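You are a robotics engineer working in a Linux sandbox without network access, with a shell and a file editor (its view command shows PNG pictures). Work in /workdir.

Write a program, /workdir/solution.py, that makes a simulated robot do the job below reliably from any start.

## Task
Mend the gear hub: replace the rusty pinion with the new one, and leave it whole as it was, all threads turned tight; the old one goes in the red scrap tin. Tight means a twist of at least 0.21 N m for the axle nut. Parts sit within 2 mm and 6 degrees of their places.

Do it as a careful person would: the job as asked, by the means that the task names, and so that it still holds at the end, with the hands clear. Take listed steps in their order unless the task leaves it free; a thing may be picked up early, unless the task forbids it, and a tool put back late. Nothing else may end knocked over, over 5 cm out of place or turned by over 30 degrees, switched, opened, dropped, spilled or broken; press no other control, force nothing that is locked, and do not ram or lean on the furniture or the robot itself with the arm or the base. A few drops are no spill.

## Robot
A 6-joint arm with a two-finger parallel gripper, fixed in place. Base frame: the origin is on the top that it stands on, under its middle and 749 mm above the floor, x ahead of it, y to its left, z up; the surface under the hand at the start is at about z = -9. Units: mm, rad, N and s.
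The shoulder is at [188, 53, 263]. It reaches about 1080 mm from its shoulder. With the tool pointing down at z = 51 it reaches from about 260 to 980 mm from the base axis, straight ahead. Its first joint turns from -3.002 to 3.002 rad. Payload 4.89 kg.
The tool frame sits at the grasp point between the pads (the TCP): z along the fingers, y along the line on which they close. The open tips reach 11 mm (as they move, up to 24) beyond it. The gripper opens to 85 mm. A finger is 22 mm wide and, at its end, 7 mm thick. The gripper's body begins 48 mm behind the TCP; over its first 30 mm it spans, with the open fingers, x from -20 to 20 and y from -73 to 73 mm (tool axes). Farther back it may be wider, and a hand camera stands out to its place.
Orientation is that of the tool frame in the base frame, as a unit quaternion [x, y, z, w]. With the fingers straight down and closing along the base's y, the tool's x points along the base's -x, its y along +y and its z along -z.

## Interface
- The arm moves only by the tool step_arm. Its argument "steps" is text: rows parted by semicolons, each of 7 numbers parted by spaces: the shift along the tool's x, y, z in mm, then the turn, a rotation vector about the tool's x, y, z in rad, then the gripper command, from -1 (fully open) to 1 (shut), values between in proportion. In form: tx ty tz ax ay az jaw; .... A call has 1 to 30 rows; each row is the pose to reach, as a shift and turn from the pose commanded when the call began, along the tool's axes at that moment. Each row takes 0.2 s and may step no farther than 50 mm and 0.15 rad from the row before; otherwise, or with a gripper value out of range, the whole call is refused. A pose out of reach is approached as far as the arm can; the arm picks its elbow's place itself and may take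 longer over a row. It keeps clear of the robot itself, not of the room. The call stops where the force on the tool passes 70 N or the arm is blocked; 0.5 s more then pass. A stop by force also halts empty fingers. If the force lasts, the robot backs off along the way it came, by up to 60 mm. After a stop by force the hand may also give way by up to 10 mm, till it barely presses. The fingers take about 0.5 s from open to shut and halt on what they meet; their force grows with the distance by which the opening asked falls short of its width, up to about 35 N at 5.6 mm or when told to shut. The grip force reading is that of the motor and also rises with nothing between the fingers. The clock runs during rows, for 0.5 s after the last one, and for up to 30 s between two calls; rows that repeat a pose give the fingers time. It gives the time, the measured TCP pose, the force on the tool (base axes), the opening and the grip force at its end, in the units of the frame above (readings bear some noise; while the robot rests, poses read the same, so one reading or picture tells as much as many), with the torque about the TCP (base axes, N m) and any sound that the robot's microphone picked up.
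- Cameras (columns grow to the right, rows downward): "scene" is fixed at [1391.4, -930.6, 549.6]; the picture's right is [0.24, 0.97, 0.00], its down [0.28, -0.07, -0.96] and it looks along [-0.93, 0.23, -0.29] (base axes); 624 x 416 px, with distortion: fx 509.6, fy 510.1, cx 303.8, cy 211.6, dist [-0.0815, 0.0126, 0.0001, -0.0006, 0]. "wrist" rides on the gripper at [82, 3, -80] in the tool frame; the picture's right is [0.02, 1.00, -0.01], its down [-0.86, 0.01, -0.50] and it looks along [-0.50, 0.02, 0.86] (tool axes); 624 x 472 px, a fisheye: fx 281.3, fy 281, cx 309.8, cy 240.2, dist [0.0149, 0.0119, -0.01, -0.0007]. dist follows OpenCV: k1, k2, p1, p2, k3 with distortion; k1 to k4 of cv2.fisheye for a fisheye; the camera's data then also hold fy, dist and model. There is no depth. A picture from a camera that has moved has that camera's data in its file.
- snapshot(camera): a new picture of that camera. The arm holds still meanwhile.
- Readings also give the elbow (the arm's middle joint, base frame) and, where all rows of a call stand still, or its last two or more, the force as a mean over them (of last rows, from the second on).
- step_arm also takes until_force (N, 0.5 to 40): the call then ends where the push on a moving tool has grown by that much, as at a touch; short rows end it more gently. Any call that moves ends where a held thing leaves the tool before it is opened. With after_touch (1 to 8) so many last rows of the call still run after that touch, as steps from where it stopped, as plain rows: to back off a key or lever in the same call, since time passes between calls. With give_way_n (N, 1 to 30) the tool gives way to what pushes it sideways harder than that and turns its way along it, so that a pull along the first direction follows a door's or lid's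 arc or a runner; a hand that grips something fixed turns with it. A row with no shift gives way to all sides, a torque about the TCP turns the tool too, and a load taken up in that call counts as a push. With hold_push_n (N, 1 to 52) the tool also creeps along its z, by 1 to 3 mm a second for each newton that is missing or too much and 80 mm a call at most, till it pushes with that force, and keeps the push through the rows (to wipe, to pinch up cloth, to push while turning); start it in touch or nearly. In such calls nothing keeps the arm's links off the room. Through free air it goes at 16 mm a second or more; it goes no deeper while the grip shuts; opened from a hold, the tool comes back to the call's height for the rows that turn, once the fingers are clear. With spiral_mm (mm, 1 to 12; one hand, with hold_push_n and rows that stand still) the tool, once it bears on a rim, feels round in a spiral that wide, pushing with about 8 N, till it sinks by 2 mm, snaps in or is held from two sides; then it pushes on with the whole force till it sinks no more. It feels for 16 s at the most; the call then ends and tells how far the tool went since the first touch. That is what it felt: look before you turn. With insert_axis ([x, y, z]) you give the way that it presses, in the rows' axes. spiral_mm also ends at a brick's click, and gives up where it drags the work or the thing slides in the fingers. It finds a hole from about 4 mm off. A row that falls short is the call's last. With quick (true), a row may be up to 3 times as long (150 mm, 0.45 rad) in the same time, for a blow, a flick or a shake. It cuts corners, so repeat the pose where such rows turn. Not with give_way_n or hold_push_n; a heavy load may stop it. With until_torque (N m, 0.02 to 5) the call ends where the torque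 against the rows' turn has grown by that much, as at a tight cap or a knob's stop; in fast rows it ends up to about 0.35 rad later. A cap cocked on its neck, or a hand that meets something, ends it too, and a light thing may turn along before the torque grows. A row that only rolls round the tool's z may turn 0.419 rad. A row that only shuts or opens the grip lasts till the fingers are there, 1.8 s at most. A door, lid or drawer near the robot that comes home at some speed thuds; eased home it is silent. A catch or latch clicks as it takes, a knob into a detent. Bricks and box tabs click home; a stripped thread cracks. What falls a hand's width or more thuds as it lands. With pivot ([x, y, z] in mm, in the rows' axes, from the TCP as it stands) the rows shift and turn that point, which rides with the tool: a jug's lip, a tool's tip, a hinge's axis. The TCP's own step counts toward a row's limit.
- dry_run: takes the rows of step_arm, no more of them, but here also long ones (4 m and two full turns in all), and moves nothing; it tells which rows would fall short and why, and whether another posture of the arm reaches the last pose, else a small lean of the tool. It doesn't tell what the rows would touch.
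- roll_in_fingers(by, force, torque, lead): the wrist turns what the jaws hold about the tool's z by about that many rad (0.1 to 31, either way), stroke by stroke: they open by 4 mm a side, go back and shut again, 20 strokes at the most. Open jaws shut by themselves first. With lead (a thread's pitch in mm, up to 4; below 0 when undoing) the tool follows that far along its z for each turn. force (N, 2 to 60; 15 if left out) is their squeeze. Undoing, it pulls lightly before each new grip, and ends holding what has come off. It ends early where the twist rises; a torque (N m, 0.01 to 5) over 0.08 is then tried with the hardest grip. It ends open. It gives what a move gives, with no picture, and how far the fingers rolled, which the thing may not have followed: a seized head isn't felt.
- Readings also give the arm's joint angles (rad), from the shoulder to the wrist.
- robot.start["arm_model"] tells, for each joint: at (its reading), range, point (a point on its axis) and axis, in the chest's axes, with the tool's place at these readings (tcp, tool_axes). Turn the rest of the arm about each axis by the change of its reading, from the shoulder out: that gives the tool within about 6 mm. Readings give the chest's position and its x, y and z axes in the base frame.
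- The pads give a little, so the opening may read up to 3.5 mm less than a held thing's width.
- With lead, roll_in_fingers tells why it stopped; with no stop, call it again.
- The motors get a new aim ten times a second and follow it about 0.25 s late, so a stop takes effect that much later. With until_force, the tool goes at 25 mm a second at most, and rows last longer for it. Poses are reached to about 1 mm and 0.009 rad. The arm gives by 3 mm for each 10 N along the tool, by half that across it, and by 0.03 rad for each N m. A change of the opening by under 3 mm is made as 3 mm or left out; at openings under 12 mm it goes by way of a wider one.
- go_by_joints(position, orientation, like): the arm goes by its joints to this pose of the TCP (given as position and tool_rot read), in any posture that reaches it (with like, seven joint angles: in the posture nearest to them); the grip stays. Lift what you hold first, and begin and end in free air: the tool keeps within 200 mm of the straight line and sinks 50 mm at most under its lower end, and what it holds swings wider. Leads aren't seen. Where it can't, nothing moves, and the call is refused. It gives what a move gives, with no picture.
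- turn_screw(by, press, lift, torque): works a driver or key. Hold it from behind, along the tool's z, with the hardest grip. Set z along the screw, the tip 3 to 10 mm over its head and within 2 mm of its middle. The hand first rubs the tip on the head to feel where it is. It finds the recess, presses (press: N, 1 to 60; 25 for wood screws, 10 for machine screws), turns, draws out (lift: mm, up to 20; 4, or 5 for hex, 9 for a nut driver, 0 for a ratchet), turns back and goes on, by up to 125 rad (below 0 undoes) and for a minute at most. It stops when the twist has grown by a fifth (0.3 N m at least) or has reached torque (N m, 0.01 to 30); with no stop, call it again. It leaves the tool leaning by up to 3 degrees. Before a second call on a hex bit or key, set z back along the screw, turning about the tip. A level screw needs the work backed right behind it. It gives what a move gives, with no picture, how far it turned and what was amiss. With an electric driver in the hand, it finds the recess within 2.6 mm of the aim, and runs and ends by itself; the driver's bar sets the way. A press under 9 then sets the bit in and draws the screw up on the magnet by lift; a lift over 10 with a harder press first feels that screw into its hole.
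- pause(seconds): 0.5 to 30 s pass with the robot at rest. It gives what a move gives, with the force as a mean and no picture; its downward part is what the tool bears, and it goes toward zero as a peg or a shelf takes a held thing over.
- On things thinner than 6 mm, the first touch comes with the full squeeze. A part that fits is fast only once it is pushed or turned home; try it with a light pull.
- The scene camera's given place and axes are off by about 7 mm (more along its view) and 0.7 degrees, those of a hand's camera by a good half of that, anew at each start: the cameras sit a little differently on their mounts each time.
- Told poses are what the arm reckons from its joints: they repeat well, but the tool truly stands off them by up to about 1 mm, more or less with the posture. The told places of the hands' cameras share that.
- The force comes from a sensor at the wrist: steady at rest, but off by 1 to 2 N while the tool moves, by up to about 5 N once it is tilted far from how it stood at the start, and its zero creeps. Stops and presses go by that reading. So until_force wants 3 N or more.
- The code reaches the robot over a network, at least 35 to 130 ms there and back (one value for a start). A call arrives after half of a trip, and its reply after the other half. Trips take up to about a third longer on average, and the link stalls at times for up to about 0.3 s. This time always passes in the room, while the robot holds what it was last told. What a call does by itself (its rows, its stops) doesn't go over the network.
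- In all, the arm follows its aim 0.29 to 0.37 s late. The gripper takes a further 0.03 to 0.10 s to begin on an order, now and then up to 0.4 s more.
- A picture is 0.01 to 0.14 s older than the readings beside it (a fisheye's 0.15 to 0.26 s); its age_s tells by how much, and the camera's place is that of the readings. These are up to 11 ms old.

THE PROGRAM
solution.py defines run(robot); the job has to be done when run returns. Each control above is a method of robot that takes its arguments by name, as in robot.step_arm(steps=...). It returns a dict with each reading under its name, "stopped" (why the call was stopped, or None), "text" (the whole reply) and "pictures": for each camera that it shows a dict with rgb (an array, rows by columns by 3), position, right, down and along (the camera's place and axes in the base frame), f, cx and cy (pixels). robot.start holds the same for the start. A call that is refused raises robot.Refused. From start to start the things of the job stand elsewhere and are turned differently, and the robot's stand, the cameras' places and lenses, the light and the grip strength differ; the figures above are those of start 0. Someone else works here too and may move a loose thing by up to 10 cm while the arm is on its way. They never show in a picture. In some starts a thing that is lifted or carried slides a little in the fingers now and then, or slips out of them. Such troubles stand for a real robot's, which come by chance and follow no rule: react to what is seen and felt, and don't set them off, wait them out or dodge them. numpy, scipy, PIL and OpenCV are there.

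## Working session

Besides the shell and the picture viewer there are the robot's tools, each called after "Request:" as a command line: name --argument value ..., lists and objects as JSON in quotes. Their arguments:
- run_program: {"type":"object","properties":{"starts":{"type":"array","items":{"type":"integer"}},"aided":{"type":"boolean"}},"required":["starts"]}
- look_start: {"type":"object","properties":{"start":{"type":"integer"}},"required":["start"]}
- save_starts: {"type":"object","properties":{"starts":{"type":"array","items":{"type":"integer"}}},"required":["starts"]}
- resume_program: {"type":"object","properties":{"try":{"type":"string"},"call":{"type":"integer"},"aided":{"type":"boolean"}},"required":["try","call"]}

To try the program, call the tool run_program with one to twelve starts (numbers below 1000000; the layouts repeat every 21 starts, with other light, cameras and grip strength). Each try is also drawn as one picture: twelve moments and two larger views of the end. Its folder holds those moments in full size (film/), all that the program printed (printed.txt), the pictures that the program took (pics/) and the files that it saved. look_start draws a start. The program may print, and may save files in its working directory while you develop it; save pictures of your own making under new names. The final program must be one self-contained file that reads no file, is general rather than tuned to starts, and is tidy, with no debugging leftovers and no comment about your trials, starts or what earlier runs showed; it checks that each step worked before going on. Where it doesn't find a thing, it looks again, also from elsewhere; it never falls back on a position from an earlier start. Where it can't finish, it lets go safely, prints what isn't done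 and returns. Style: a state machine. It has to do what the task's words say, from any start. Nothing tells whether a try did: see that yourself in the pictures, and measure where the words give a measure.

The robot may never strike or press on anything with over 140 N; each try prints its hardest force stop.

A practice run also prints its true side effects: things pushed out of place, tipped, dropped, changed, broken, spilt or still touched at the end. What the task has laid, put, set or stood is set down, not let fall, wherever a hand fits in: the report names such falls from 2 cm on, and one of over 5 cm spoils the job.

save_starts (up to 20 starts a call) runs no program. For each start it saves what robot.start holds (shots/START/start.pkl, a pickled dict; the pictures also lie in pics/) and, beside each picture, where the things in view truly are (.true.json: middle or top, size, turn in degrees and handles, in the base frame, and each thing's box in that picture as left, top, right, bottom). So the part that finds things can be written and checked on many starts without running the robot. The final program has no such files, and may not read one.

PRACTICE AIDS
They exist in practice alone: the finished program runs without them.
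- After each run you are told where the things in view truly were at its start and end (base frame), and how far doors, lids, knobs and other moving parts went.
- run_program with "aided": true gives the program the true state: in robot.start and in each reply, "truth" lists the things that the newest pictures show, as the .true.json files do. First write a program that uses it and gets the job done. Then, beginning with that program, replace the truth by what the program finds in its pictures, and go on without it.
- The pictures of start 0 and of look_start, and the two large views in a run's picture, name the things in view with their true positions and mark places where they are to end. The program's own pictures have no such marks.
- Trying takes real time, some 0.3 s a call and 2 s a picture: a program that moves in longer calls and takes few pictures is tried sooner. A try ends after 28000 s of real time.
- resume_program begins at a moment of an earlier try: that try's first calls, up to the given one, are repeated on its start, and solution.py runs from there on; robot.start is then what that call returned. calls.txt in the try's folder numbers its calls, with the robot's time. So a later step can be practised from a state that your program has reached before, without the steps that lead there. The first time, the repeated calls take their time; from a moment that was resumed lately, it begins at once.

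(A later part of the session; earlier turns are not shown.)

View /tmp/m1.png

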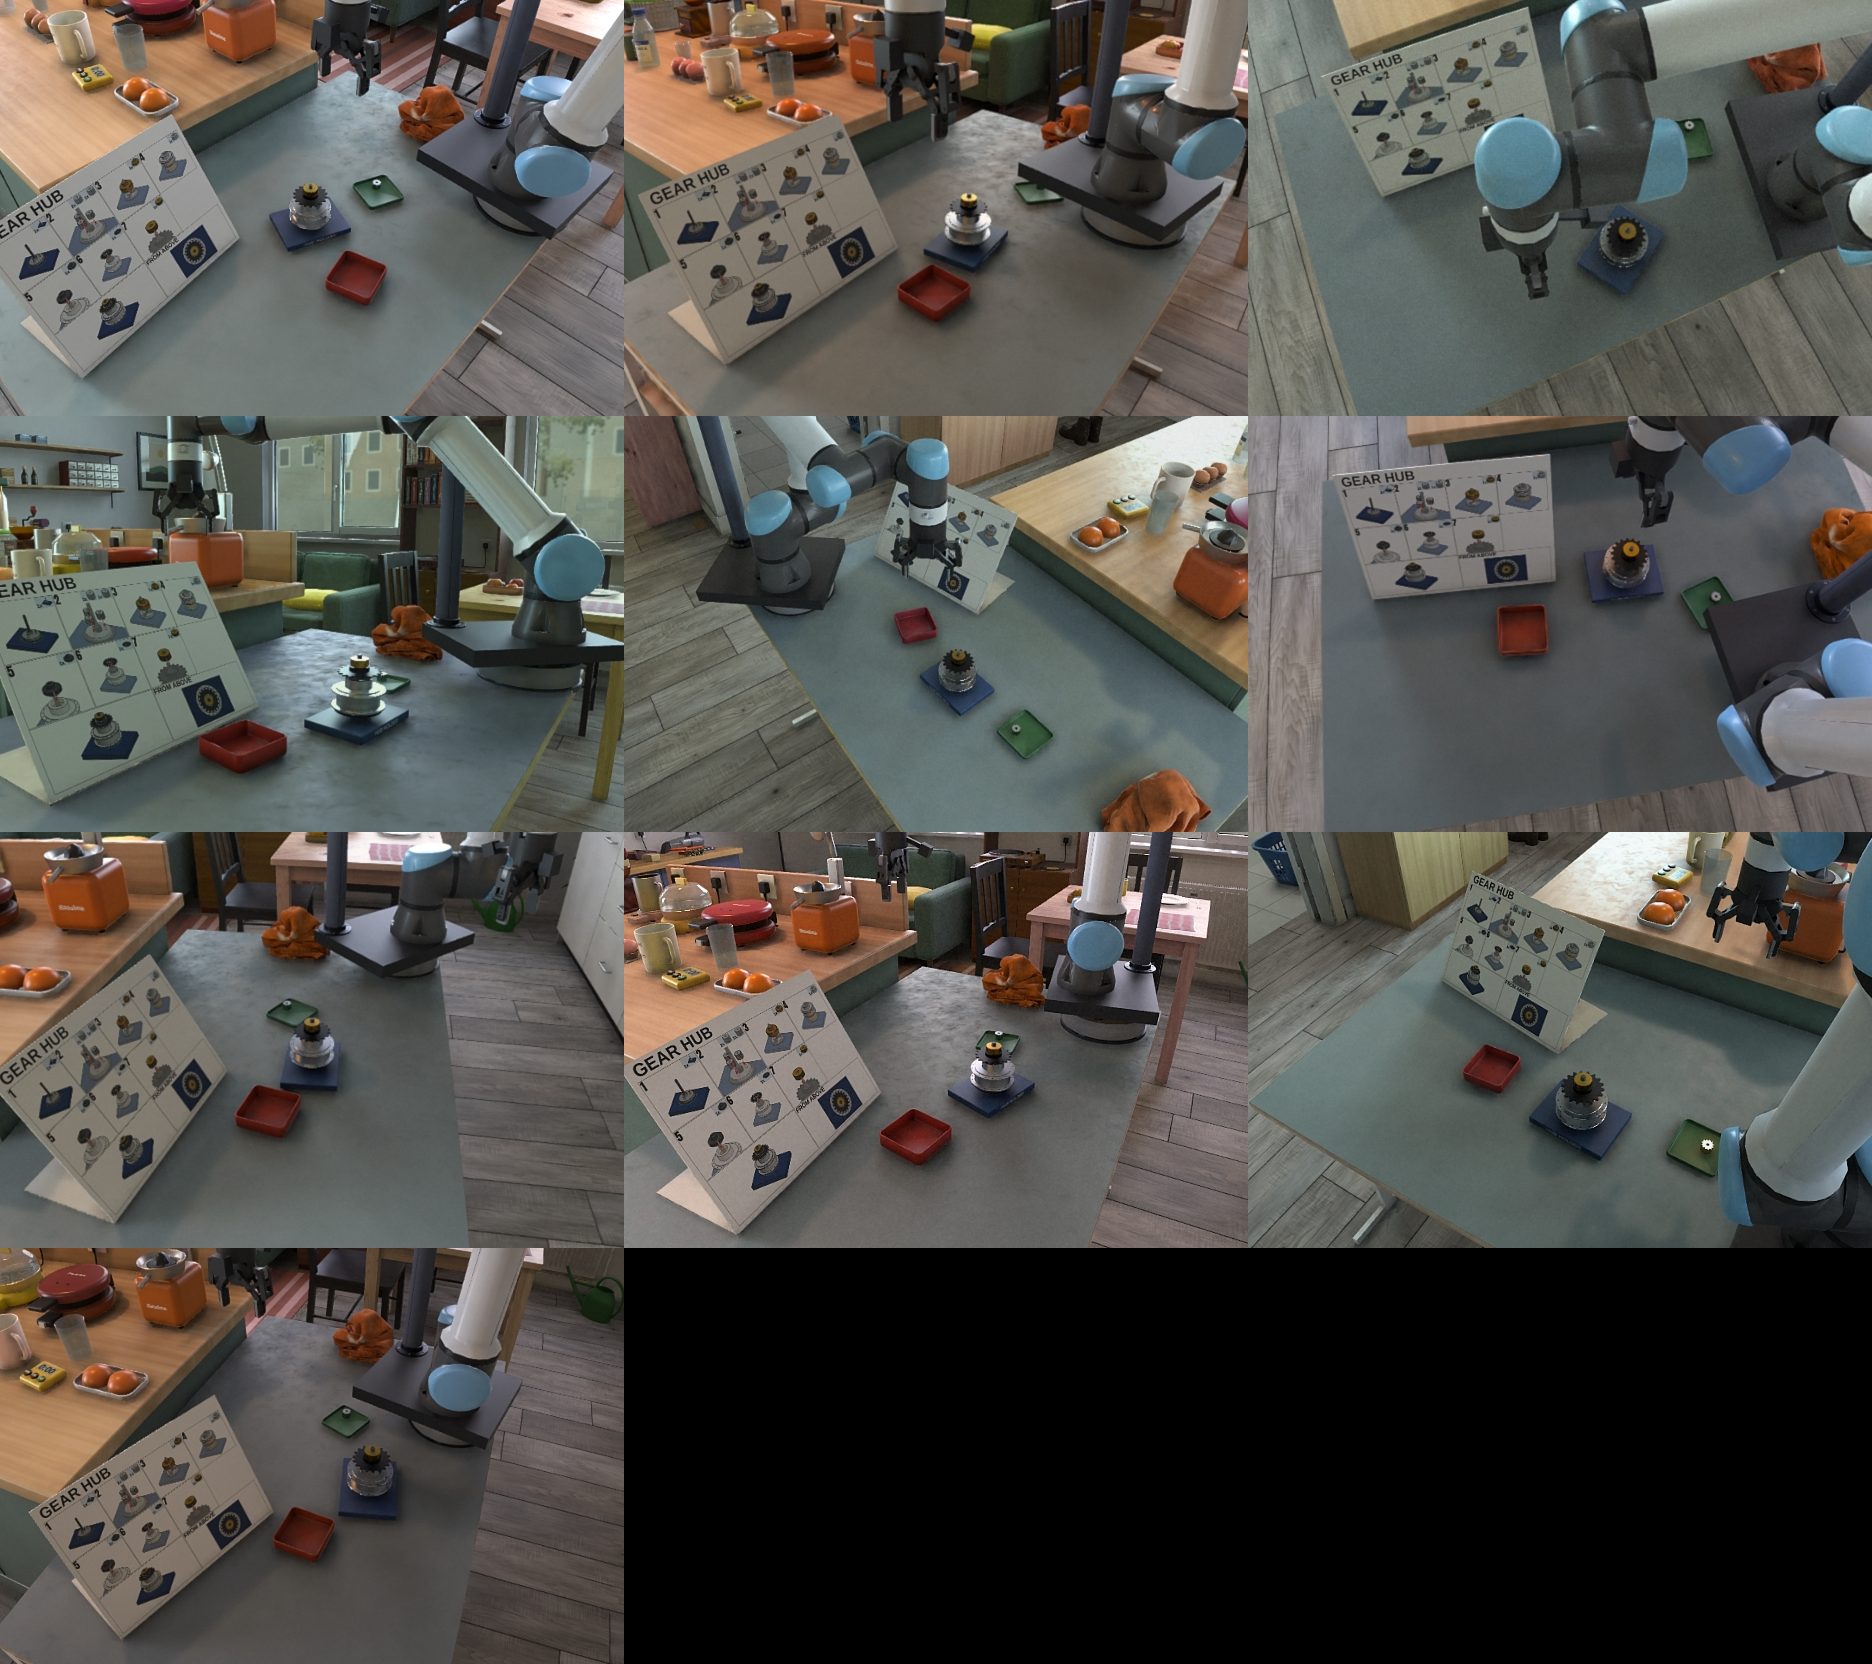

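```bash
cd /workdir && python3 -c "
from PIL import Image
a=Image.open('shots/2/pics/000_scene.png').crop((20,140,400,410)).resize((1520,1080),Image.LANCZOS); a.save('/tmp/a.png')
"
```

```text
(no output)
```

View /tmp/a.png

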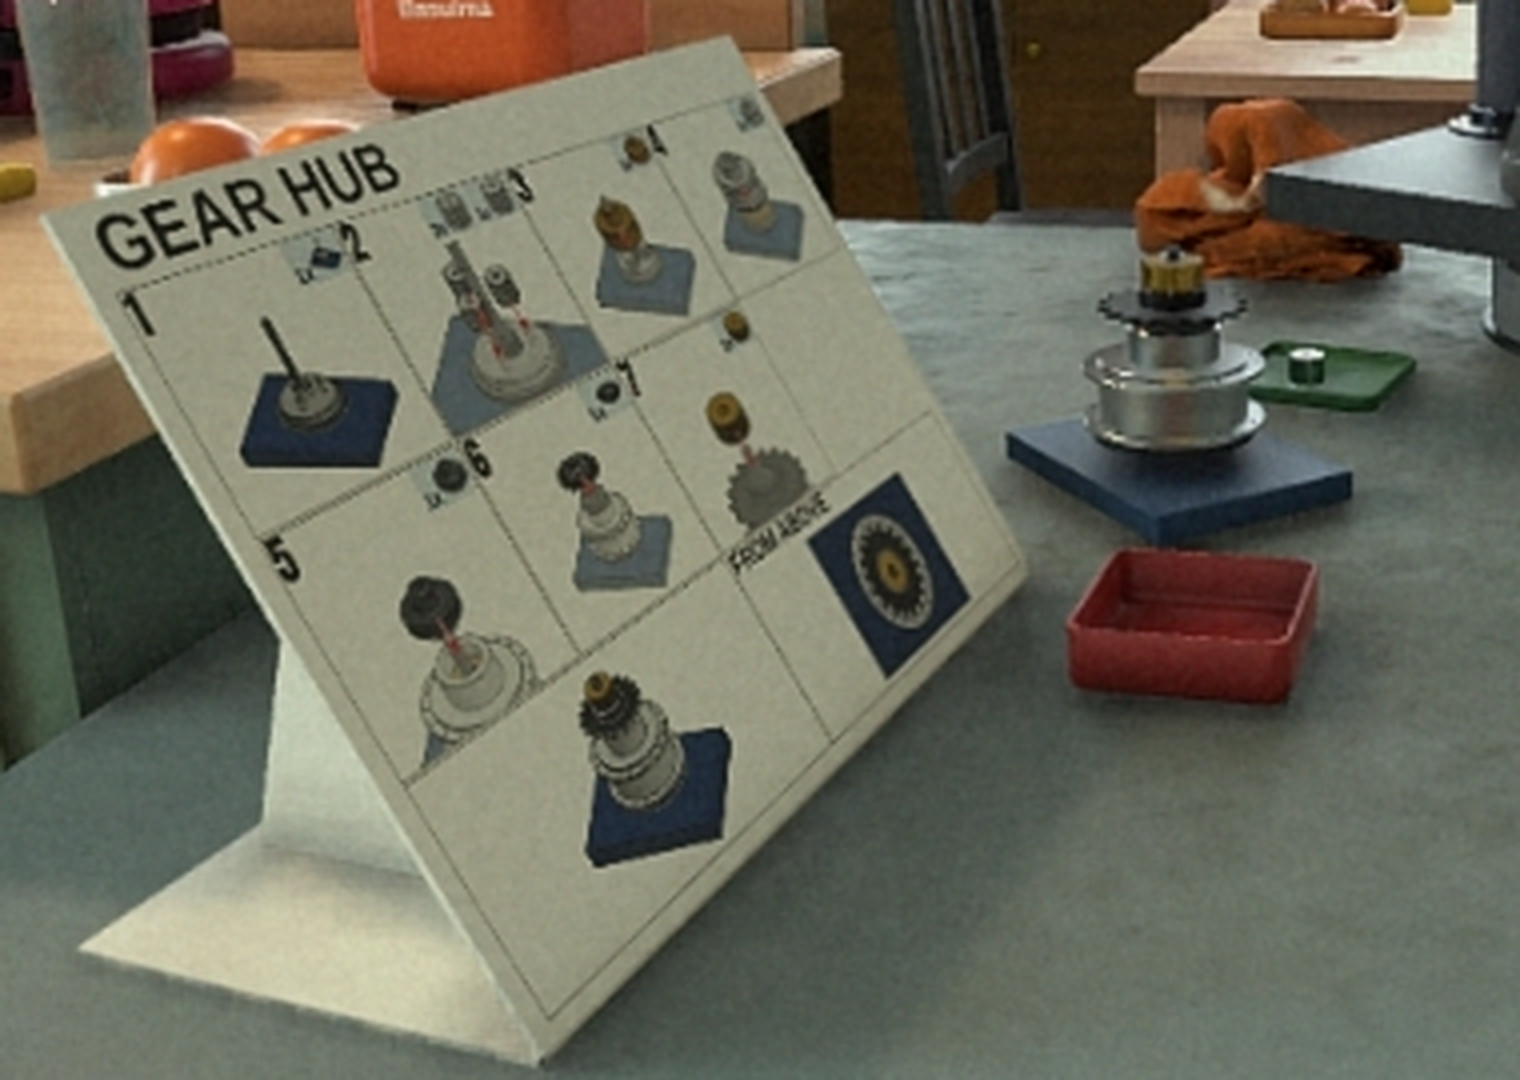

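```bash
mkdir -p /workdir/dev && cd /workdir/dev && cat > lib0.py <<'EOF'
import math, json, pickle
import numpy as np
import cv2
from scipy.spatial.transform import Rotation as Rot

def down(yaw):
    """Tool pointing down, its x (the camera's side) at this heading."""
    c, s = math.cos(yaw), math.sin(yaw)
    return np.array([[c, s, 0], [s, -c, 0], [0, 0, -1.0]])

def jaw_for(width):
    return float(np.clip(1 - 2 * width / 85.0, -1, 1))

class Arm:
    def __init__(self, robot):
        self.r = robot
        self.jaw = jaw_for(robot.start['width']) if robot.start['gripper_force'] < 5 else 1.0
        self.take(robot.start)
        self.cp, self.cR = self.p.copy(), self.R.copy()
    def take(self, rep):
        self.rep = rep
        self.p = np.array(rep['position'], float)
        self.R = Rot.from_quat(rep['tool_rot']).as_matrix()
        self.f = np.array(rep['wrist_force'], float)
        self.w = rep['width']
        return rep
    def sync(self):
        self.cp, self.cR = self.p.copy(), self.R.copy()
    def yaw(self):
        return math.atan2(self.R[1, 0], self.R[0, 0])
    def move(self, p=None, R=None, jaw=None, step=45, astep=0.14, hold=0, verbose=False, **kw):
        p = self.cp if p is None else np.array(p, float)
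        R = self.cR if R is None else R
        if jaw is not None: self.jaw = jaw
        while True:
            d = self.cR.T @ (p - self.cp)
            a = Rot.from_matrix(self.cR.T @ R).as_rotvec()
            n = max(1, math.ceil(np.linalg.norm(d) / step), math.ceil(np.linalg.norm(a) / astep))
            m = min(n, 30 - hold)
            ts = [(i + 1) / n for i in range(m)]
            ts += [ts[-1]] * hold
            rows = ';'.join(' '.join('%.4f' % v for v in [*(d * t), *(a * t), self.jaw]) for t in ts)
            rep = self.take(self.r.step_arm(steps=rows, **kw))
            t = ts[-1]
            self.cp = self.cp + self.cR @ (d * t)
            self.cR = self.cR @ Rot.from_rotvec(a * t).as_matrix()
            if verbose or rep['stopped']: print(rep['text'])
            if rep['stopped'] or 'hold_push_n' in kw or 'give_way_n' in kw:
                self.sync(); return rep
            if m == n: return rep
    def snap(self, cam='wrist'):
        rep = self.r.snapshot(camera=cam)
        self.srep = rep
        return rep['pictures'][cam]
    def say(self, tag=''):
        r = self.rep
        print(tag, 't', r['clock'], 'p', r['position'], 'cmd', self.cp.round(1), 'yaw %.1f' % math.degrees(self.yaw()), 'F', r['wrist_force'], 'T', r['torque'], 'w', r['width'], 'g', r['gripper_force'], 'j', r['joint angles'][0], r['joint angles'][-1], r['stopped'])

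CAM = np.array([82, 3, -80.0]); ALONG = np.array([-0.5, 0.02, 0.865])
def look_pose(target, dist, yaw, tilt):
    R = down(yaw) @ Rot.from_rotvec([0, -tilt, 0]).as_matrix()
    cam = np.array(target, float) - dist * (R @ ALONG)
    return cam - R @ CAM, R

def truth(rep):
    t = rep.get('truth')
    if isinstance(t, dict): t = t.get('things', t)
    return {x['name']: x for x in t}
EOF
cat > e1.py <<'EOF'
def run(robot):
    a = Arm(robot)
    print(robot.start.keys()); print(robot.start['truth'])
    T = truth(robot.start)
    L = np.array([702.0, 97, 126]); n = math.radians(120); u = np.array([math.cos(n+math.pi/2), math.sin(n+math.pi/2), 0]); nv = np.array([math.cos(n), math.sin(n), 0])
    p, R = look_pose(L, 330, n, 0.45)
    a.move(p, R, verbose=True); print(a.rep.keys(), a.rep['pictures'].keys() if 'pictures' in a.rep else None)
    a.snap(); print(a.srep['text'], a.srep.keys())
    for dz, dn in ((60, -25), (-10, 15)):
        for du in (-130, 0, 130):
            p, R = look_pose(L + u * du + [0, 0, dz] + nv * dn, 185, n, 0.4)
            a.move(p, R); a.say(); a.snap()
    a.move(a.cp + [0, 0, 150] + nv * 80, down(n))
    H = np.array(T['hub holder']['centre'])
    a.move([H[0], H[1], 230], down(n)); a.say(); a.snap()
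    a.move([H[0], H[1], 160], down(n)); a.say(); a.snap()
    a.move(np.array([H[0], H[1], 160]) - 82 * nv, down(n)); a.say(); a.snap()
    a.move(np.array([H[0], H[1], 170]) + 100 * nv, down(n))
    p, R = look_pose([H[0], H[1], 70], 200, n, 0.75)
    a.move(p, R); a.say(); a.snap()
    print(a.srep['truth'])
EOF
cat > mk.sh <<'EOF'
#!/bin/bash
cd /workdir/dev; cat "$@" > ../solution.py
EOF
chmod +x mk.sh; ./mk.sh lib0.py e1.py
```

```text
(no output)
```

Request:
run_program --starts '[3]' --aided true

```text
start 3: the program ran to its end; ended at 22 s after 24 calls; force stops 0; side effects: none; picture: runs/002_start3/film.png
truly, at the start (base frame, mm): hub holder middle [371.0, -13.0, 61.0], turned -104.0 degrees; new pinion middle [184.0, -93.0, 9.0], turned 41.0 degrees; hub shell middle [371.0, -13.0, 56.0], turned -104.0 degrees; sprocket middle [371.0, -13.0, 99.0], turned -104.0 degrees; axle nut middle [371.0, -13.0, 112.0], turned -14.0 degrees; hub scrap top [275.0, 211.0, 0.0], turned -92.0 degrees; leaflet middle [702.0, 97.0, 126.0], turned -150.0 degrees; red scrap tin middle [275.0, 211.0, 11.0], turned -92.0 degrees
truly, at the end (base frame, mm): hub holder middle [371.0, -13.0, 61.0], turned -104.0 degrees; new pinion middle [184.0, -93.0, 9.0], turned 41.0 degrees; hub shell middle [371.0, -13.0, 56.0], turned -104.0 degrees; sprocket carrier middle [371.0, -13.0, 90.0], turned -104.0 degrees; sprocket middle [371.0, -13.0, 99.0], turned -104.0 degrees; axle nut middle [371.0, -13.0, 112.0], turned -14.0 degrees; hub scrap top [275.0, 211.0, 0.0], turned -92.0 degrees; red scrap tin middle [275.0, 211.0, 11.0], turned -92.0 degrees; green spares dish middle [176.0, -107.0, 2.0], turned -122.0 degrees; leaflet middle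 [702.0, 97.0, 126.0], turned -150.0 degrees
] T [-0.05, 0.22, -0.07] w 85.1 g 0.0 j 0.091 1.103 None
 t 7.2 p [575.8, 42.9, 255.5] cmd [575.7  42.4 255.6] yaw 120.1 F [2.0, 0.5, -0.2] T [-0.09, 0.27, -0.1] w 85.1 g 0.1 j -0.023 0.984 None
 t 9.4 p [780.2, 206.9, 185.3] cmd [780.9 207.  185.6] yaw 120.2 F [1.4, 0.1, 0.0] T [-0.03, 0.17, -0.05] w 85.1 g 0.0 j 0.22 1.243 None
 t 10.8 p [667.5, 142.3, 185.1] cmd [668.3 142.  185.6] yaw 120.1 F [2.0, 0.5, -0.4] T [-0.1, 0.28, -0.1] w 85.1 g 0.1 j 0.155 1.169 None
 t 12.2 p [555.1, 76.8, 185.1] cmd [555.7  77.  185.6] yaw 120.2 F [1.7, 0.1, -0.1] T [-0.02, 0.24, -0.07] w 85.1 g 0.0 j 0.052 1.063 None
 t 15.8 p [369.9, -12.5, 229.5] cmd [371. -13. 230.] yaw 120.0 F [0.4, 0.2, 0.2] T [-0.03, 0.06, 0.0] w 85.1 g 0.1 j -0.489 0.559 None
 t 17.0 p [370.3, -12.7, 160.3] cmd [371. -13. 160.] yaw 120.0 F [-0.2, -0.3, 0.8] T [0.05, -0.04, 0.01] w 85.1 g 0.0 j -0.485 0.562 None
 t 18.2 p [411.2, -83.8, 159.3] cmd [412. -84. 160.] yaw 120.0 F [-0.1, -0.2, 0.2] T [0.01, 0.01, 0.0] w 85.1 g 0.1 j -0.614 0.433 None
 t 21.6 p [323.7, 59.9, 144.5] cmd [326.7  49.8 125.8] yaw 119.8 F [1.8, 0.5, 0.1] T [-0.08, 0.25, -0.09] w 85.1 g 0.1 j 0.058 1.068 None
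[{'name': 'hub holder', 'centre': [371.0, -13.0, 61.0], 'size': [159.0, 119.0, 128.0], 'yaw': -104.0, 'tilt': 0, 'foot_top_z': [-3.0, 125.0]}, {'name': 'new pinion', 'centre': [184.0, -93.0, 9.0], 'size': [21.0, 20.0, 17.0], 'yaw': 41.0, 'tilt': 0, 'foot_top_z': [1.0, 17.0]}, {'name': 'hub shell', 'centre': [371.0, -13.0, 56.0], 'size': [96.0, 96.0, 56.0], 'yaw': -104.0, 'tilt': 0, 'foot_top_z': [29.0, 84.0]}, {'name': 'sprocket carrier', 'centre': [371.0, -13.0, 90.0], 'size': [47.0, 47.0, 28.0], 'yaw': -104.0, 'tilt': 0, 'foot_top_z': [76.0, 104.0]}, {'name': 'sprocket', 'centre': [371.0, -13.0, 99.0], 'size': [75.0, 75.0, 12.0], 'yaw': -104.0, 'tilt': 0, 'foot_top_z': [93.0, 104.0]}, {'name': 'axle nut', 'centre': [371.0, -13.0, 112.0], 'size': [32.0, 30.0, 13.0], 'yaw': -14.0, 'tilt': 0, 'foot_top_z': [106.0, 119.0]}, {'name': 'hub scrap', 'top': [275.0, 211.0, 0.0], 'size': [91.0, 91.0], 'yaw': -92.0}, {'name': 'red scrap tin', 'centre': [275.0, 211.0, 11.0], 'size': [96.0, 96.0, 28.0], 'yaw': -92.0, 'tilt': 0, 'foot_top_z': [-3.0, 25.0]}, {'name': 'green spares dish', 'centre': [176.0, -107.0, 2.0], 'size': [98.0, 98.0, 11.0], 'yaw': -122.0, 'tilt': 0, 'foot_top_z': [-3.0, 8.0]}, {'name': 'leaflet', 'centre': [702.0, 97.0, 126.0], 'size': [408.0, 187.0, 258.0], 'yaw': -150.0, 'tilt': 0, 'foot_top_z': [-3.0, 254.0]}]
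```

```bash
cd /workdir/runs/002_start3; ls . pics film; cut -c1-400 printed.txt | head -50; cat calls.txt | cut -c1-200
```

```text
.:
calls.txt
film
film.png
pics
printed.txt
solution.py

film:
00_0s.png
01_0s.png
02_6s.png
03_6s.png
04_11s.png
05_11s.png
06_16s.png
07_16s.png
08_22s.png
09_22s.png
10_22s.png
11_22s.png

pics:
000_scene.json
000_scene.png
000_wrist.json
000_wrist.png
002_wrist.json
002_wrist.png
004_wrist.json
004_wrist.png
007_wrist.json
007_wrist.png
009_wrist.json
009_wrist.png
011_wrist.json
011_wrist.png
014_wrist.json
014_wrist.png
016_wrist.json
016_wrist.png
019_wrist.json
019_wrist.png
022_wrist.json
022_wrist.png
024_wrist.json
024_wrist.png
028_wrist.json
028_wrist.png
dict_keys(['stopped', 'text', 'clock', 'position', 'tool_rot', 'wrist_force', 'torque', 'width', 'gripper_force', 'joint angles', 'elbow', 'chest position', 'chest axes', 'truth', 'pictures', 'arm_model'])
[{'name': 'hub holder', 'centre': [371.0, -13.0, 61.0], 'size': [159.0, 119.0, 128.0], 'yaw': -104.0, 'tilt': 0, 'foot_top_z': [-3.0, 125.0]}, {'name': 'new pinion', 'centre': [184.0, -93.0, 9.0], 'size': [21.0, 20.0, 17.0], 'yaw': 41.0, 'tilt': 0, 'foot_top_z': [1.0, 17.0]}, {'name': 'hub shell', 'centre': [371.0, -13.0, 56.0], 'size': [96.0, 96.0, 56.0], 'yaw': -104.0, 'tilt': 0, 'foot_top_z': [
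clock: 2.5
position: [611.6, 234.2, 274.6]
tool_rot: [0.486, 0.845, -0.112, 0.192]
wrist_force: [1.7, 0.3, -0.2]
torque: [-0.08, 0.21, -0.09]
width: 85.1
gripper_force: 0.0
joint angles: [0.351, 0.319, 0.0, 1.735, 2.136, 2.011, 1.375]
elbow: [182.9, 52.1, 666.9]
joints allow a turn about the tool's z of: [1.571, -4.363]
chest position: [-0.2, 0.1, 262.9]
chest axes: [[1.0, 0.0, 0.0], [0.0, 1.0, 0.0], [0.0, 0.0, 1.0]]
dict_keys(['stopped', 'text', 'clock', 'position', 'tool_rot', 'wrist_force', 'torque', 'width', 'gripper_force', 'joint angles', 'elbow', "joints allow a turn about the tool's z of", 'chest position', 'chest axes', 'truth', 'pictures']) dict_keys([])
taken dict_keys(['stopped', 'text', 'taken', 'truth', 'pictures'])
 t 4.3 p [800.5, 172.2, 255.0] cmd [800.9 172.4 255.6] yaw 120.2 F [1.3, 0.1, -0.2] T [-0.06, 0.19, -0.05] w 85.1 g 0.0 j 0.168 1.185 None
 t 5.7 p [687.5, 107.0, 255.1] cmd [688.3 107.4 255.6] yaw 120.1 F [1.6, 0.2, -0.2] T [-0.05, 0.22, -0.07] w 85.1 g 0.0 j 0.091 1.103 None
 t 7.2 p [575.8, 42.9, 255.5] cmd [575.7  42.4 255.6] yaw 120.1 F [2.0, 0.5, -0.2] T [-0.09, 0.27, -0.1] w 85.1 g 0.1 j -0.023 0.984 None
 t 9.4 p [780.2, 206.9, 185.3] cmd [780.9 207.  185.6] yaw 120.2 F [1.4, 0.1, 0.0] T [-0.03, 0.17, -0.05] w 85.1 g 0.0 j 0.22 1.243 None
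 t 10.8 p [667.5, 142.3, 185.1] cmd [668.3 142.  185.6] yaw 120.1 F [2.0, 0.5, -0.4] T [-0.1, 0.28, -0.1] w 85.1 g 0.1 j 0.155 1.169 None
 t 12.2 p [555.1, 76.8, 185.1] cmd [555.7  77.  185.6] yaw 120.2 F [1.7, 0.1, -0.1] T [-0.02, 0.24, -0.07] w 85.1 g 0.0 j 0.052 1.063 None
 t 15.8 p [369.9, -12.5, 229.5] cmd [371. -13. 230.] yaw 120.0 F [0.4, 0.2, 0.2] T [-0.03, 0.06, 0.0] w 85.1 g 0.1 j -0.489 0.559 None
 t 17.0 p [370.3, -12.7, 160.3] cmd [371. -13. 160.] yaw 120.0 F [-0.2, -0.3, 0.8] T [0.05, -0.04, 0.01] w 85.1 g 0.0 j -0.485 0.562 None
 t 18.2 p [411.2, -83.8, 159.3] cmd [412. -84. 160.] yaw 120.0 F [-0.1, -0.2, 0.2] T [0.01, 0.01, 0.0] w 85.1 g 0.1 j -0.614 0.433 None
 t 21.6 p [323.7, 59.9, 144.5] cmd [326.7  49.8 125.8] yaw 119.8 F [1.8, 0.5, 0.1] T [-0.08, 0.25, -0.09] w 85.1 g 0.1 j 0.058 1.068 None
[{'name': 'hub holder', 'centre': [371.0, -13.0, 61.0], 'size': [159.0, 119.0, 128.0], 'yaw': -104.0, 'tilt': 0, 'foot_top_z': [-3.0, 125.0]}, {'name': 'new pinion', 'centre': [184.0, -93.0, 9.0], 'size': [21.0, 20.0, 17.0], 'yaw': 41.0, 'tilt': 0, 'foot_top_z': [1.0, 17.0]}, {'name': 'hub shell', 'centre': [371.0, -13.0, 56.0], 'size': [96.0, 96.0, 56.0], 'yaw': -104.0, 'tilt': 0, 'foot_top_z': [
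1 2.5 s step_arm
2 2.6 s snapshot
3 4.3 s step_arm
4 4.4 s snapshot
5 5.7 s step_arm
6 5.8 s snapshot
7 7.2 s step_arm
8 7.2 s snapshot
9 9.4 s step_arm
10 9.4 s snapshot
11 10.8 s step_arm
12 10.8 s snapshot
13 12.2 s step_arm
14 12.3 s snapshot
15 13.8 s step_arm
16 15.8 s step_arm
17 15.8 s snapshot
18 17.0 s step_arm
19 17.1 s snapshot
20 18.2 s step_arm
21 18.3 s snapshot
22 20.0 s step_arm
23 21.6 s step_arm
24 21.6 s snapshot
```

```bash
cd /workdir/dev; cat > mont.py <<'EOF'
import sys, glob
from PIL import Image
def mont(files, out, cols=3, crop=None, scale=1):
    ims=[Image.open(f).convert('RGB') for f in files]
    if crop: ims=[i.crop(crop) for i in ims]
    ims=[i.resize((int(i.width*scale),int(i.height*scale)),Image.LANCZOS) for i in ims]
    W=max(i.width for i in ims);H=max(i.height for i in ims)
    m=Image.new('RGB',(W*min(cols,len(ims)),H*((len(ims)+cols-1)//cols)))
    for k,i in enumerate(ims): m.paste(i,((k%cols)*W,(k//cols)*H))
    m.save(out)
EOF
python3 -c "
from mont import *
f=sorted(glob.glob('../runs/002_start3/pics/*wrist.png'))
mont(f[2:8],'/tmp/a.png',3,(130,60,500,360),1.7)
mont(f[8:],'/tmp/b.png',2,None,1.4)
"
```

```text
(no output)
```

View /tmp/a.png

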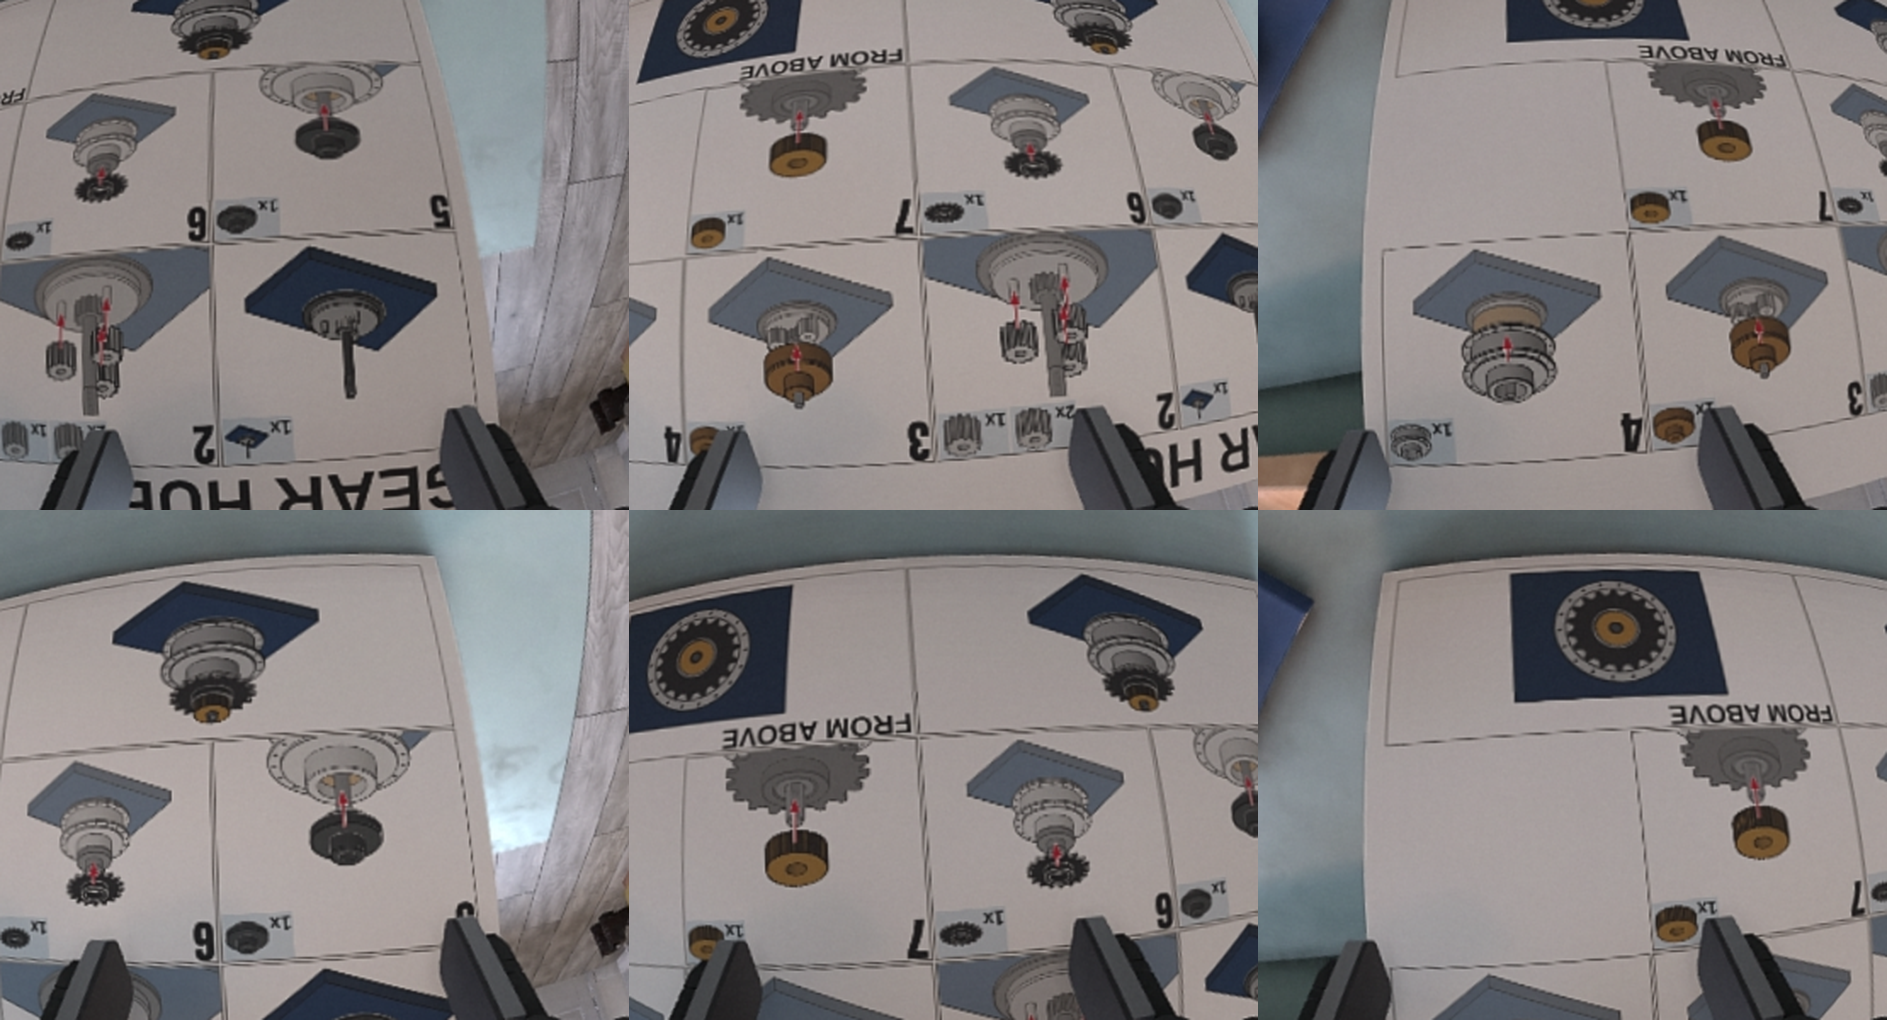

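View /tmp/b.png

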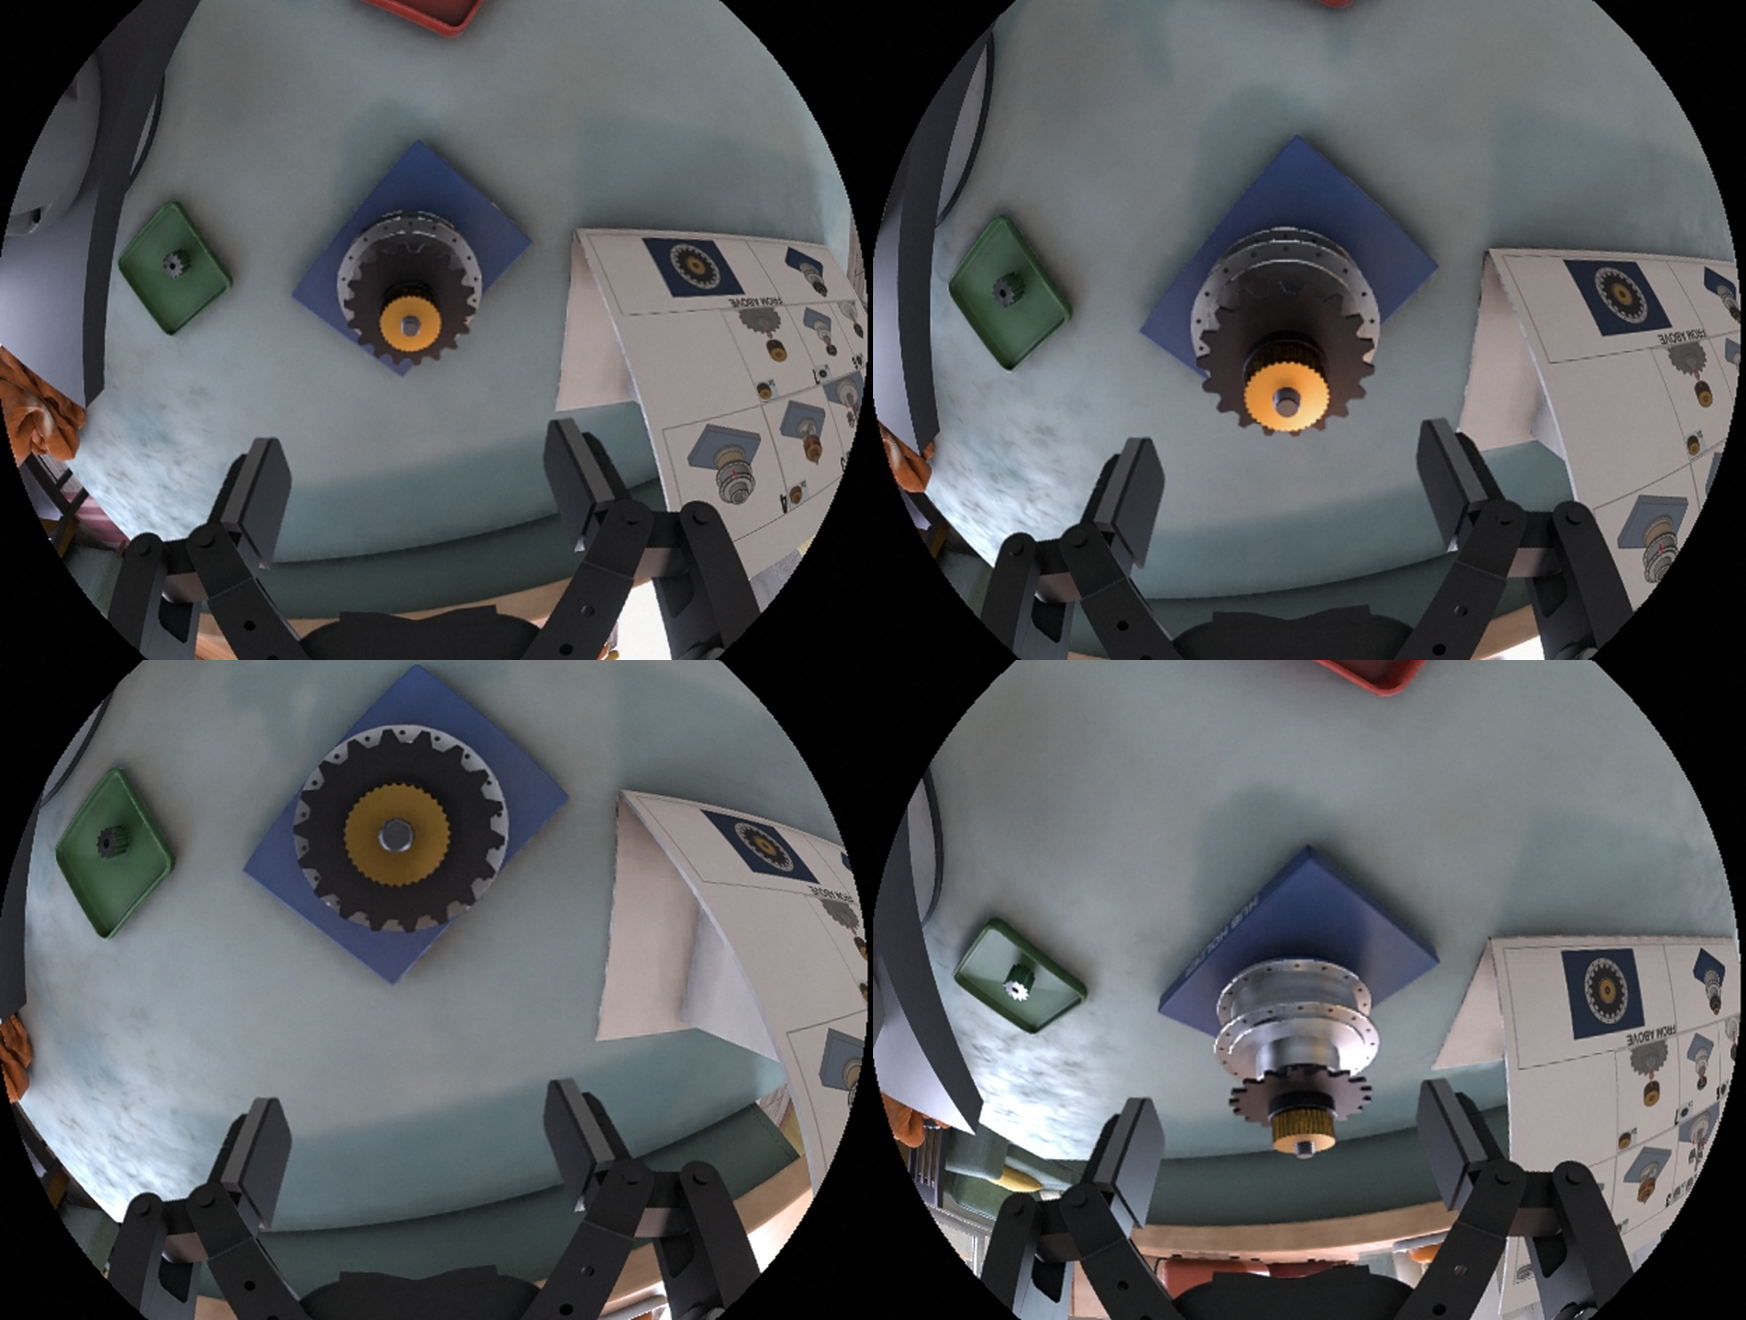

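```bash
cd /workdir/dev; cat >> lib0.py <<'EOF'

def tip(w):
    return 11 + math.sqrt(57.5 ** 2 - (w / 2 - 5.5) ** 2) - 44
STD = ('clock', 'position', 'tool_rot', 'wrist_force', 'torque', 'width', 'gripper_force', 'joint angles', 'elbow', 'chest', 'joints allow')
def extra(rep):
    return ' | '.join(l for l in rep['text'].split('\n') if not l.startswith(STD))
_take = Arm.take
def take(self, rep):
    _take(self, rep)
    e = extra(rep)
    if e: print('   >>', e)
    return rep
Arm.take = take
def tsay(a, *names):
    a.snap()
    T = truth(a.srep)
    for n, x in T.items():
        if any(k in n for k in names): print('      T', {k: v for k, v in x.items() if k != 'box'})
    return T
EOF
sed -i "s/if verbose or rep\['stopped'\]: print(rep\['text'\])/if verbose: print(rep['text'])/" lib0.py
cat > e2.py <<'EOF'
def run(robot):
    a = Arm(robot)
    T = truth(robot.start)
    H = np.array(T['hub holder']['centre']); n = math.radians(120); nv = np.array([math.cos(n), math.sin(n), 0])
    a.move(np.array([H[0], H[1], 260]) - 82 * nv, down(n)); a.say()
    a.move(np.array([H[0], H[1], 160]) - 82 * nv, down(n)); a.say()
    a.move(np.array([H[0], H[1], 170]) + 100 * nv, down(n)); a.say()
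    p, R = look_pose([H[0], H[1], 70], 200, n, 0.75)
    a.move(p, R); a.say()
    a.move(hold=2); a.say()
    a.sync()
    n = math.radians(166)
    a.move([H[0], H[1], 200], down(n)); a.say()
    z = T['axle nut']['foot_top_z'][0] + 2.5 + tip(31)
    a.move([H[0], H[1], z], down(n), jaw=jaw_for(45), hold=2); a.say(); a.snap()
    a.move(jaw=1, hold=3); a.say(); tsay(a, 'nut')
    a.move(jaw=jaw_for(40), hold=1); a.say()
    a.take(robot.roll_in_fingers(by=-6.283, lead=-1.5, force=25)); a.sync(); a.say(); tsay(a, 'nut', 'holder')
    a.take(robot.roll_in_fingers(by=-6.283, lead=-1.5, force=25)); a.sync(); a.say(); tsay(a, 'nut', 'holder')
    a.take(robot.roll_in_fingers(by=-31, lead=-1.5, force=25)); a.sync(); a.say(); tsay(a, 'nut', 'holder')
EOF
./mk.sh lib0.py e2.py
```

```text
(no output)
```

Request:
run_program --starts '[3]' --aided true

```text
start 3: the program ran to its end; ended at 23 s after 17 calls; force stops 0; side effects: none; picture: runs/003_start3/film.png
truly, at the start (base frame, mm): hub holder middle [371.0, -13.0, 61.0], turned -104.0 degrees; new pinion middle [184.0, -93.0, 9.0], turned 41.0 degrees; hub shell middle [371.0, -13.0, 56.0], turned -104.0 degrees; sprocket middle [371.0, -13.0, 99.0], turned -104.0 degrees; axle nut middle [371.0, -13.0, 112.0], turned -14.0 degrees; hub scrap top [275.0, 211.0, 0.0], turned -92.0 degrees; leaflet middle [702.0, 97.0, 126.0], turned -150.0 degrees; red scrap tin middle [275.0, 211.0, 11.0], turned -92.0 degrees
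truly, at the end (base frame, mm): hub holder middle [371.0, -13.0, 61.0], turned -104.0 degrees; new pinion middle [184.0, -93.0, 9.0], turned 41.0 degrees; hub shell middle [371.0, -13.0, 56.0], turned -104.0 degrees; sprocket middle [371.0, -13.0, 99.0], turned -104.0 degrees; axle nut middle [371.0, -13.0, 112.0], turned -14.0 degrees; hub scrap top [275.0, 211.0, 0.0], turned -92.0 degrees; red scrap tin middle [275.0, 211.0, 11.0], turned -92.0 degrees; green spares dish middle [176.0, -107.0, 2.0], turned -122.0 degrees; leaflet middle [702.0, 97.0, 126.0], turned -150.0 degrees
 reach, approached as far as the arm can: row 1 (row 1: the arm would meet the robot's body; short by 34.0 mm and 0.0 rad)
 t 11.1 p [324.8, 59.5, 144.9] cmd [371.  -13.  132.1] yaw 120.4 F [1.6, 0.2, 0.1] T [-0.04, 0.21, -0.07] w 45.1 g 0.1 j 0.054 1.054 None
   >> mean force: [1.51, 0.25, 0.07]
 t 13.3 p [324.8, 59.5, 144.9] cmd [371.  -13.  132.1] yaw 120.4 F [1.6, 0.3, 0.4] T [-0.04, 0.23, -0.08] w 0.0 g 27.2 j 0.054 1.054 None
      T {'name': 'axle nut', 'centre': [371.0, -13.0, 112.0], 'size': [32.0, 30.0, 13.0], 'yaw': -14.0, 'tilt': 0, 'foot_top_z': [106.0, 119.0]}
   >> mean force: [1.5, 0.27, 0.07]
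 t 14.9 p [324.7, 59.5, 144.8] cmd [371.  -13.  132.1] yaw 120.4 F [1.3, 0.3, 0.2] T [-0.04, 0.19, -0.06] w 40.0 g 0.1 j 0.054 1.054 None
   >> mean force: [1.5, 0.24, 0.06] | fingers rolled: 0.0 | strokes: 0 | stopped: the jaws are shut, and hold nothing
 t 17.8 p [324.7, 59.5, 144.8] cmd [324.7  59.5 144.8] yaw 120.4 F [1.6, 0.2, 0.1] T [-0.04, 0.23, -0.08] w 0.0 g 30.9 j 0.054 1.054 the jaws are shut, and hold nothing
      T {'name': 'hub holder', 'centre': [371.0, -13.0, 61.0], 'size': [159.0, 119.0, 128.0], 'yaw': -104.0, 'tilt': 0, 'foot_top_z': [-3.0, 125.0]}
      T {'name': 'axle nut', 'centre': [371.0, -13.0, 112.0], 'size': [32.0, 30.0, 13.0], 'yaw': -14.0, 'tilt': 0, 'foot_top_z': [106.0, 119.0]}
   >> mean force: [1.49, 0.24, 0.07] | fingers rolled: 0.0 | strokes: 0 | stopped: the jaws are shut, and hold nothing
 t 20.1 p [324.7, 59.5, 144.8] cmd [324.7  59.5 144.8] yaw 120.4 F [1.5, 0.1, 0.1] T [-0.03, 0.21, -0.07] w 0.0 g 30.6 j 0.054 1.054 the jaws are shut, and hold nothing
      T {'name': 'hub holder', 'centre': [371.0, -13.0, 61.0], 'size': [159.0, 119.0, 128.0], 'yaw': -104.0, 'tilt': 0, 'foot_top_z': [-3.0, 125.0]}
      T {'name': 'axle nut', 'centre': [371.0, -13.0, 112.0], 'size': [32.0, 30.0, 13.0], 'yaw': -14.0, 'tilt': 0, 'foot_top_z': [106.0, 119.0]}
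   >> mean force: [1.47, 0.25, 0.04] | fingers rolled: 0.0 | strokes: 0 | stopped: the jaws are shut, and hold nothing
 t 22.4 p [324.7, 59.5, 144.8] cmd [324.7  59.5 144.8] yaw 120.4 F [1.7, 0.5, 0.0] T [-0.09, 0.23, -0.09] w 0.0 g 30.6 j 0.054 1.054 the jaws are shut, and hold nothing
      T {'name': 'hub holder', 'centre': [371.0, -13.0, 61.0], 'size': [159.0, 119.0, 128.0], 'yaw': -104.0, 'tilt': 0, 'foot_top_z': [-3.0, 125.0]}
      T {'name': 'axle nut', 'centre': [371.0, -13.0, 112.0], 'size': [32.0, 30.0, 13.0], 'yaw': -14.0, 'tilt': 0, 'foot_top_z': [106.0, 119.0]}
```

```bash
cd /workdir/runs/003_start3; head -14 printed.txt | cut -c1-400; cd ../../dev; python3 -c "
from mont import *
f=sorted(glob.glob('../runs/003_start3/film/*.png'))
print(f, Image.open(f[0]).size)
mont(f[-3:],'/tmp/a.png',3)
"
```

```text
 t 2.5 p [411.8, -83.8, 259.4] cmd [412. -84. 260.] yaw 120.0 F [0.3, 0.3, 0.1] T [-0.05, 0.05, 0.01] w 85.1 g 0.0 j -0.614 0.431 None
 t 3.9 p [411.4, -83.7, 159.6] cmd [412. -84. 160.] yaw 120.0 F [0.4, -0.2, 0.6] T [0.03, 0.06, 0.0] w 85.1 g 0.0 j -0.613 0.433 None
 t 5.6 p [320.6, 73.5, 169.4] cmd [321.   73.6 170. ] yaw 120.1 F [0.6, -0.5, 0.2] T [0.08, 0.08, 0.01] w 85.1 g 0.0 j -0.239 0.806 None
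   >> out of reach, approached as far as the arm can: row 4 (row 4: the arm would meet the robot's body; short by 5.0 mm and 0.07 rad)
 t 7.2 p [323.7, 60.0, 144.9] cmd [326.7  49.8 125.8] yaw 119.9 F [1.6, 0.5, 0.0] T [-0.08, 0.22, -0.08] w 85.1 g 0.0 j 0.059 1.068 None
   >> mean force: [1.52, 0.51, -0.08]
 t 8.5 p [323.7, 60.1, 145.0] cmd [326.7  49.8 125.8] yaw 119.9 F [1.2, 0.7, 0.0] T [-0.1, 0.17, -0.06] w 85.1 g 0.1 j 0.059 1.068 None
   >> out of reach, approached as far as the arm can: row 1 (row 1: the arm would meet the robot's body; short by 14.0 mm and 0.122 rad)
 t 9.4 p [324.8, 59.5, 145.0] cmd [371. -13. 200.] yaw 120.4 F [1.7, 0.3, -0.1] T [-0.07, 0.23, -0.08] w 85.1 g 0.0 j 0.054 1.054 None
   >> out of reach, approached as far as the arm can: row 1 (row 1: the arm would meet the robot's body; short by 34.0 mm and 0.0 rad)
 t 11.1 p [324.8, 59.5, 144.9] cmd [371.  -13.  132.1] yaw 120.4 F [1.6, 0.2, 0.1] T [-0.04, 0.21, -0.07] w 45.1 g 0.1 j 0.054 1.054 None
   >> mean force: [1.51, 0.25, 0.07]
 t 13.3 p [324.8, 59.5, 144.9] cmd [371.  -13.  132.1] yaw 120.4 F [1.6, 0.3, 0.4] T [-0.04, 0.23, -0.08] w 0.0 g 27.2 j 0.054 1.054 None
      T {'name': 'axle nut', 'centre': [371.0, -13.0, 112.0], 'size': [32.0, 30.0, 13.0], 'yaw': -14.0, 'tilt': 0, 'foot_top_z': [106.0, 119.0]}
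['../runs/003_start3/film/00_0s.png', '../runs/003_start3/film/01_0s.png', '../runs/003_start3/film/02_6s.png', '../runs/003_start3/film/03_6s.png', '../runs/003_start3/film/04_6s.png', '../runs/003_start3/film/05_11s.png', '../runs/003_start3/film/06_11s.png', '../runs/003_start3/film/07_18s.png', '../runs/003_start3/film/08_18s.png', '../runs/003_start3/film/09_18s.png', '../runs/003_start3/film/10_23s.png', '../runs/003_start3/film/11_23s.png'] (640, 400)
```

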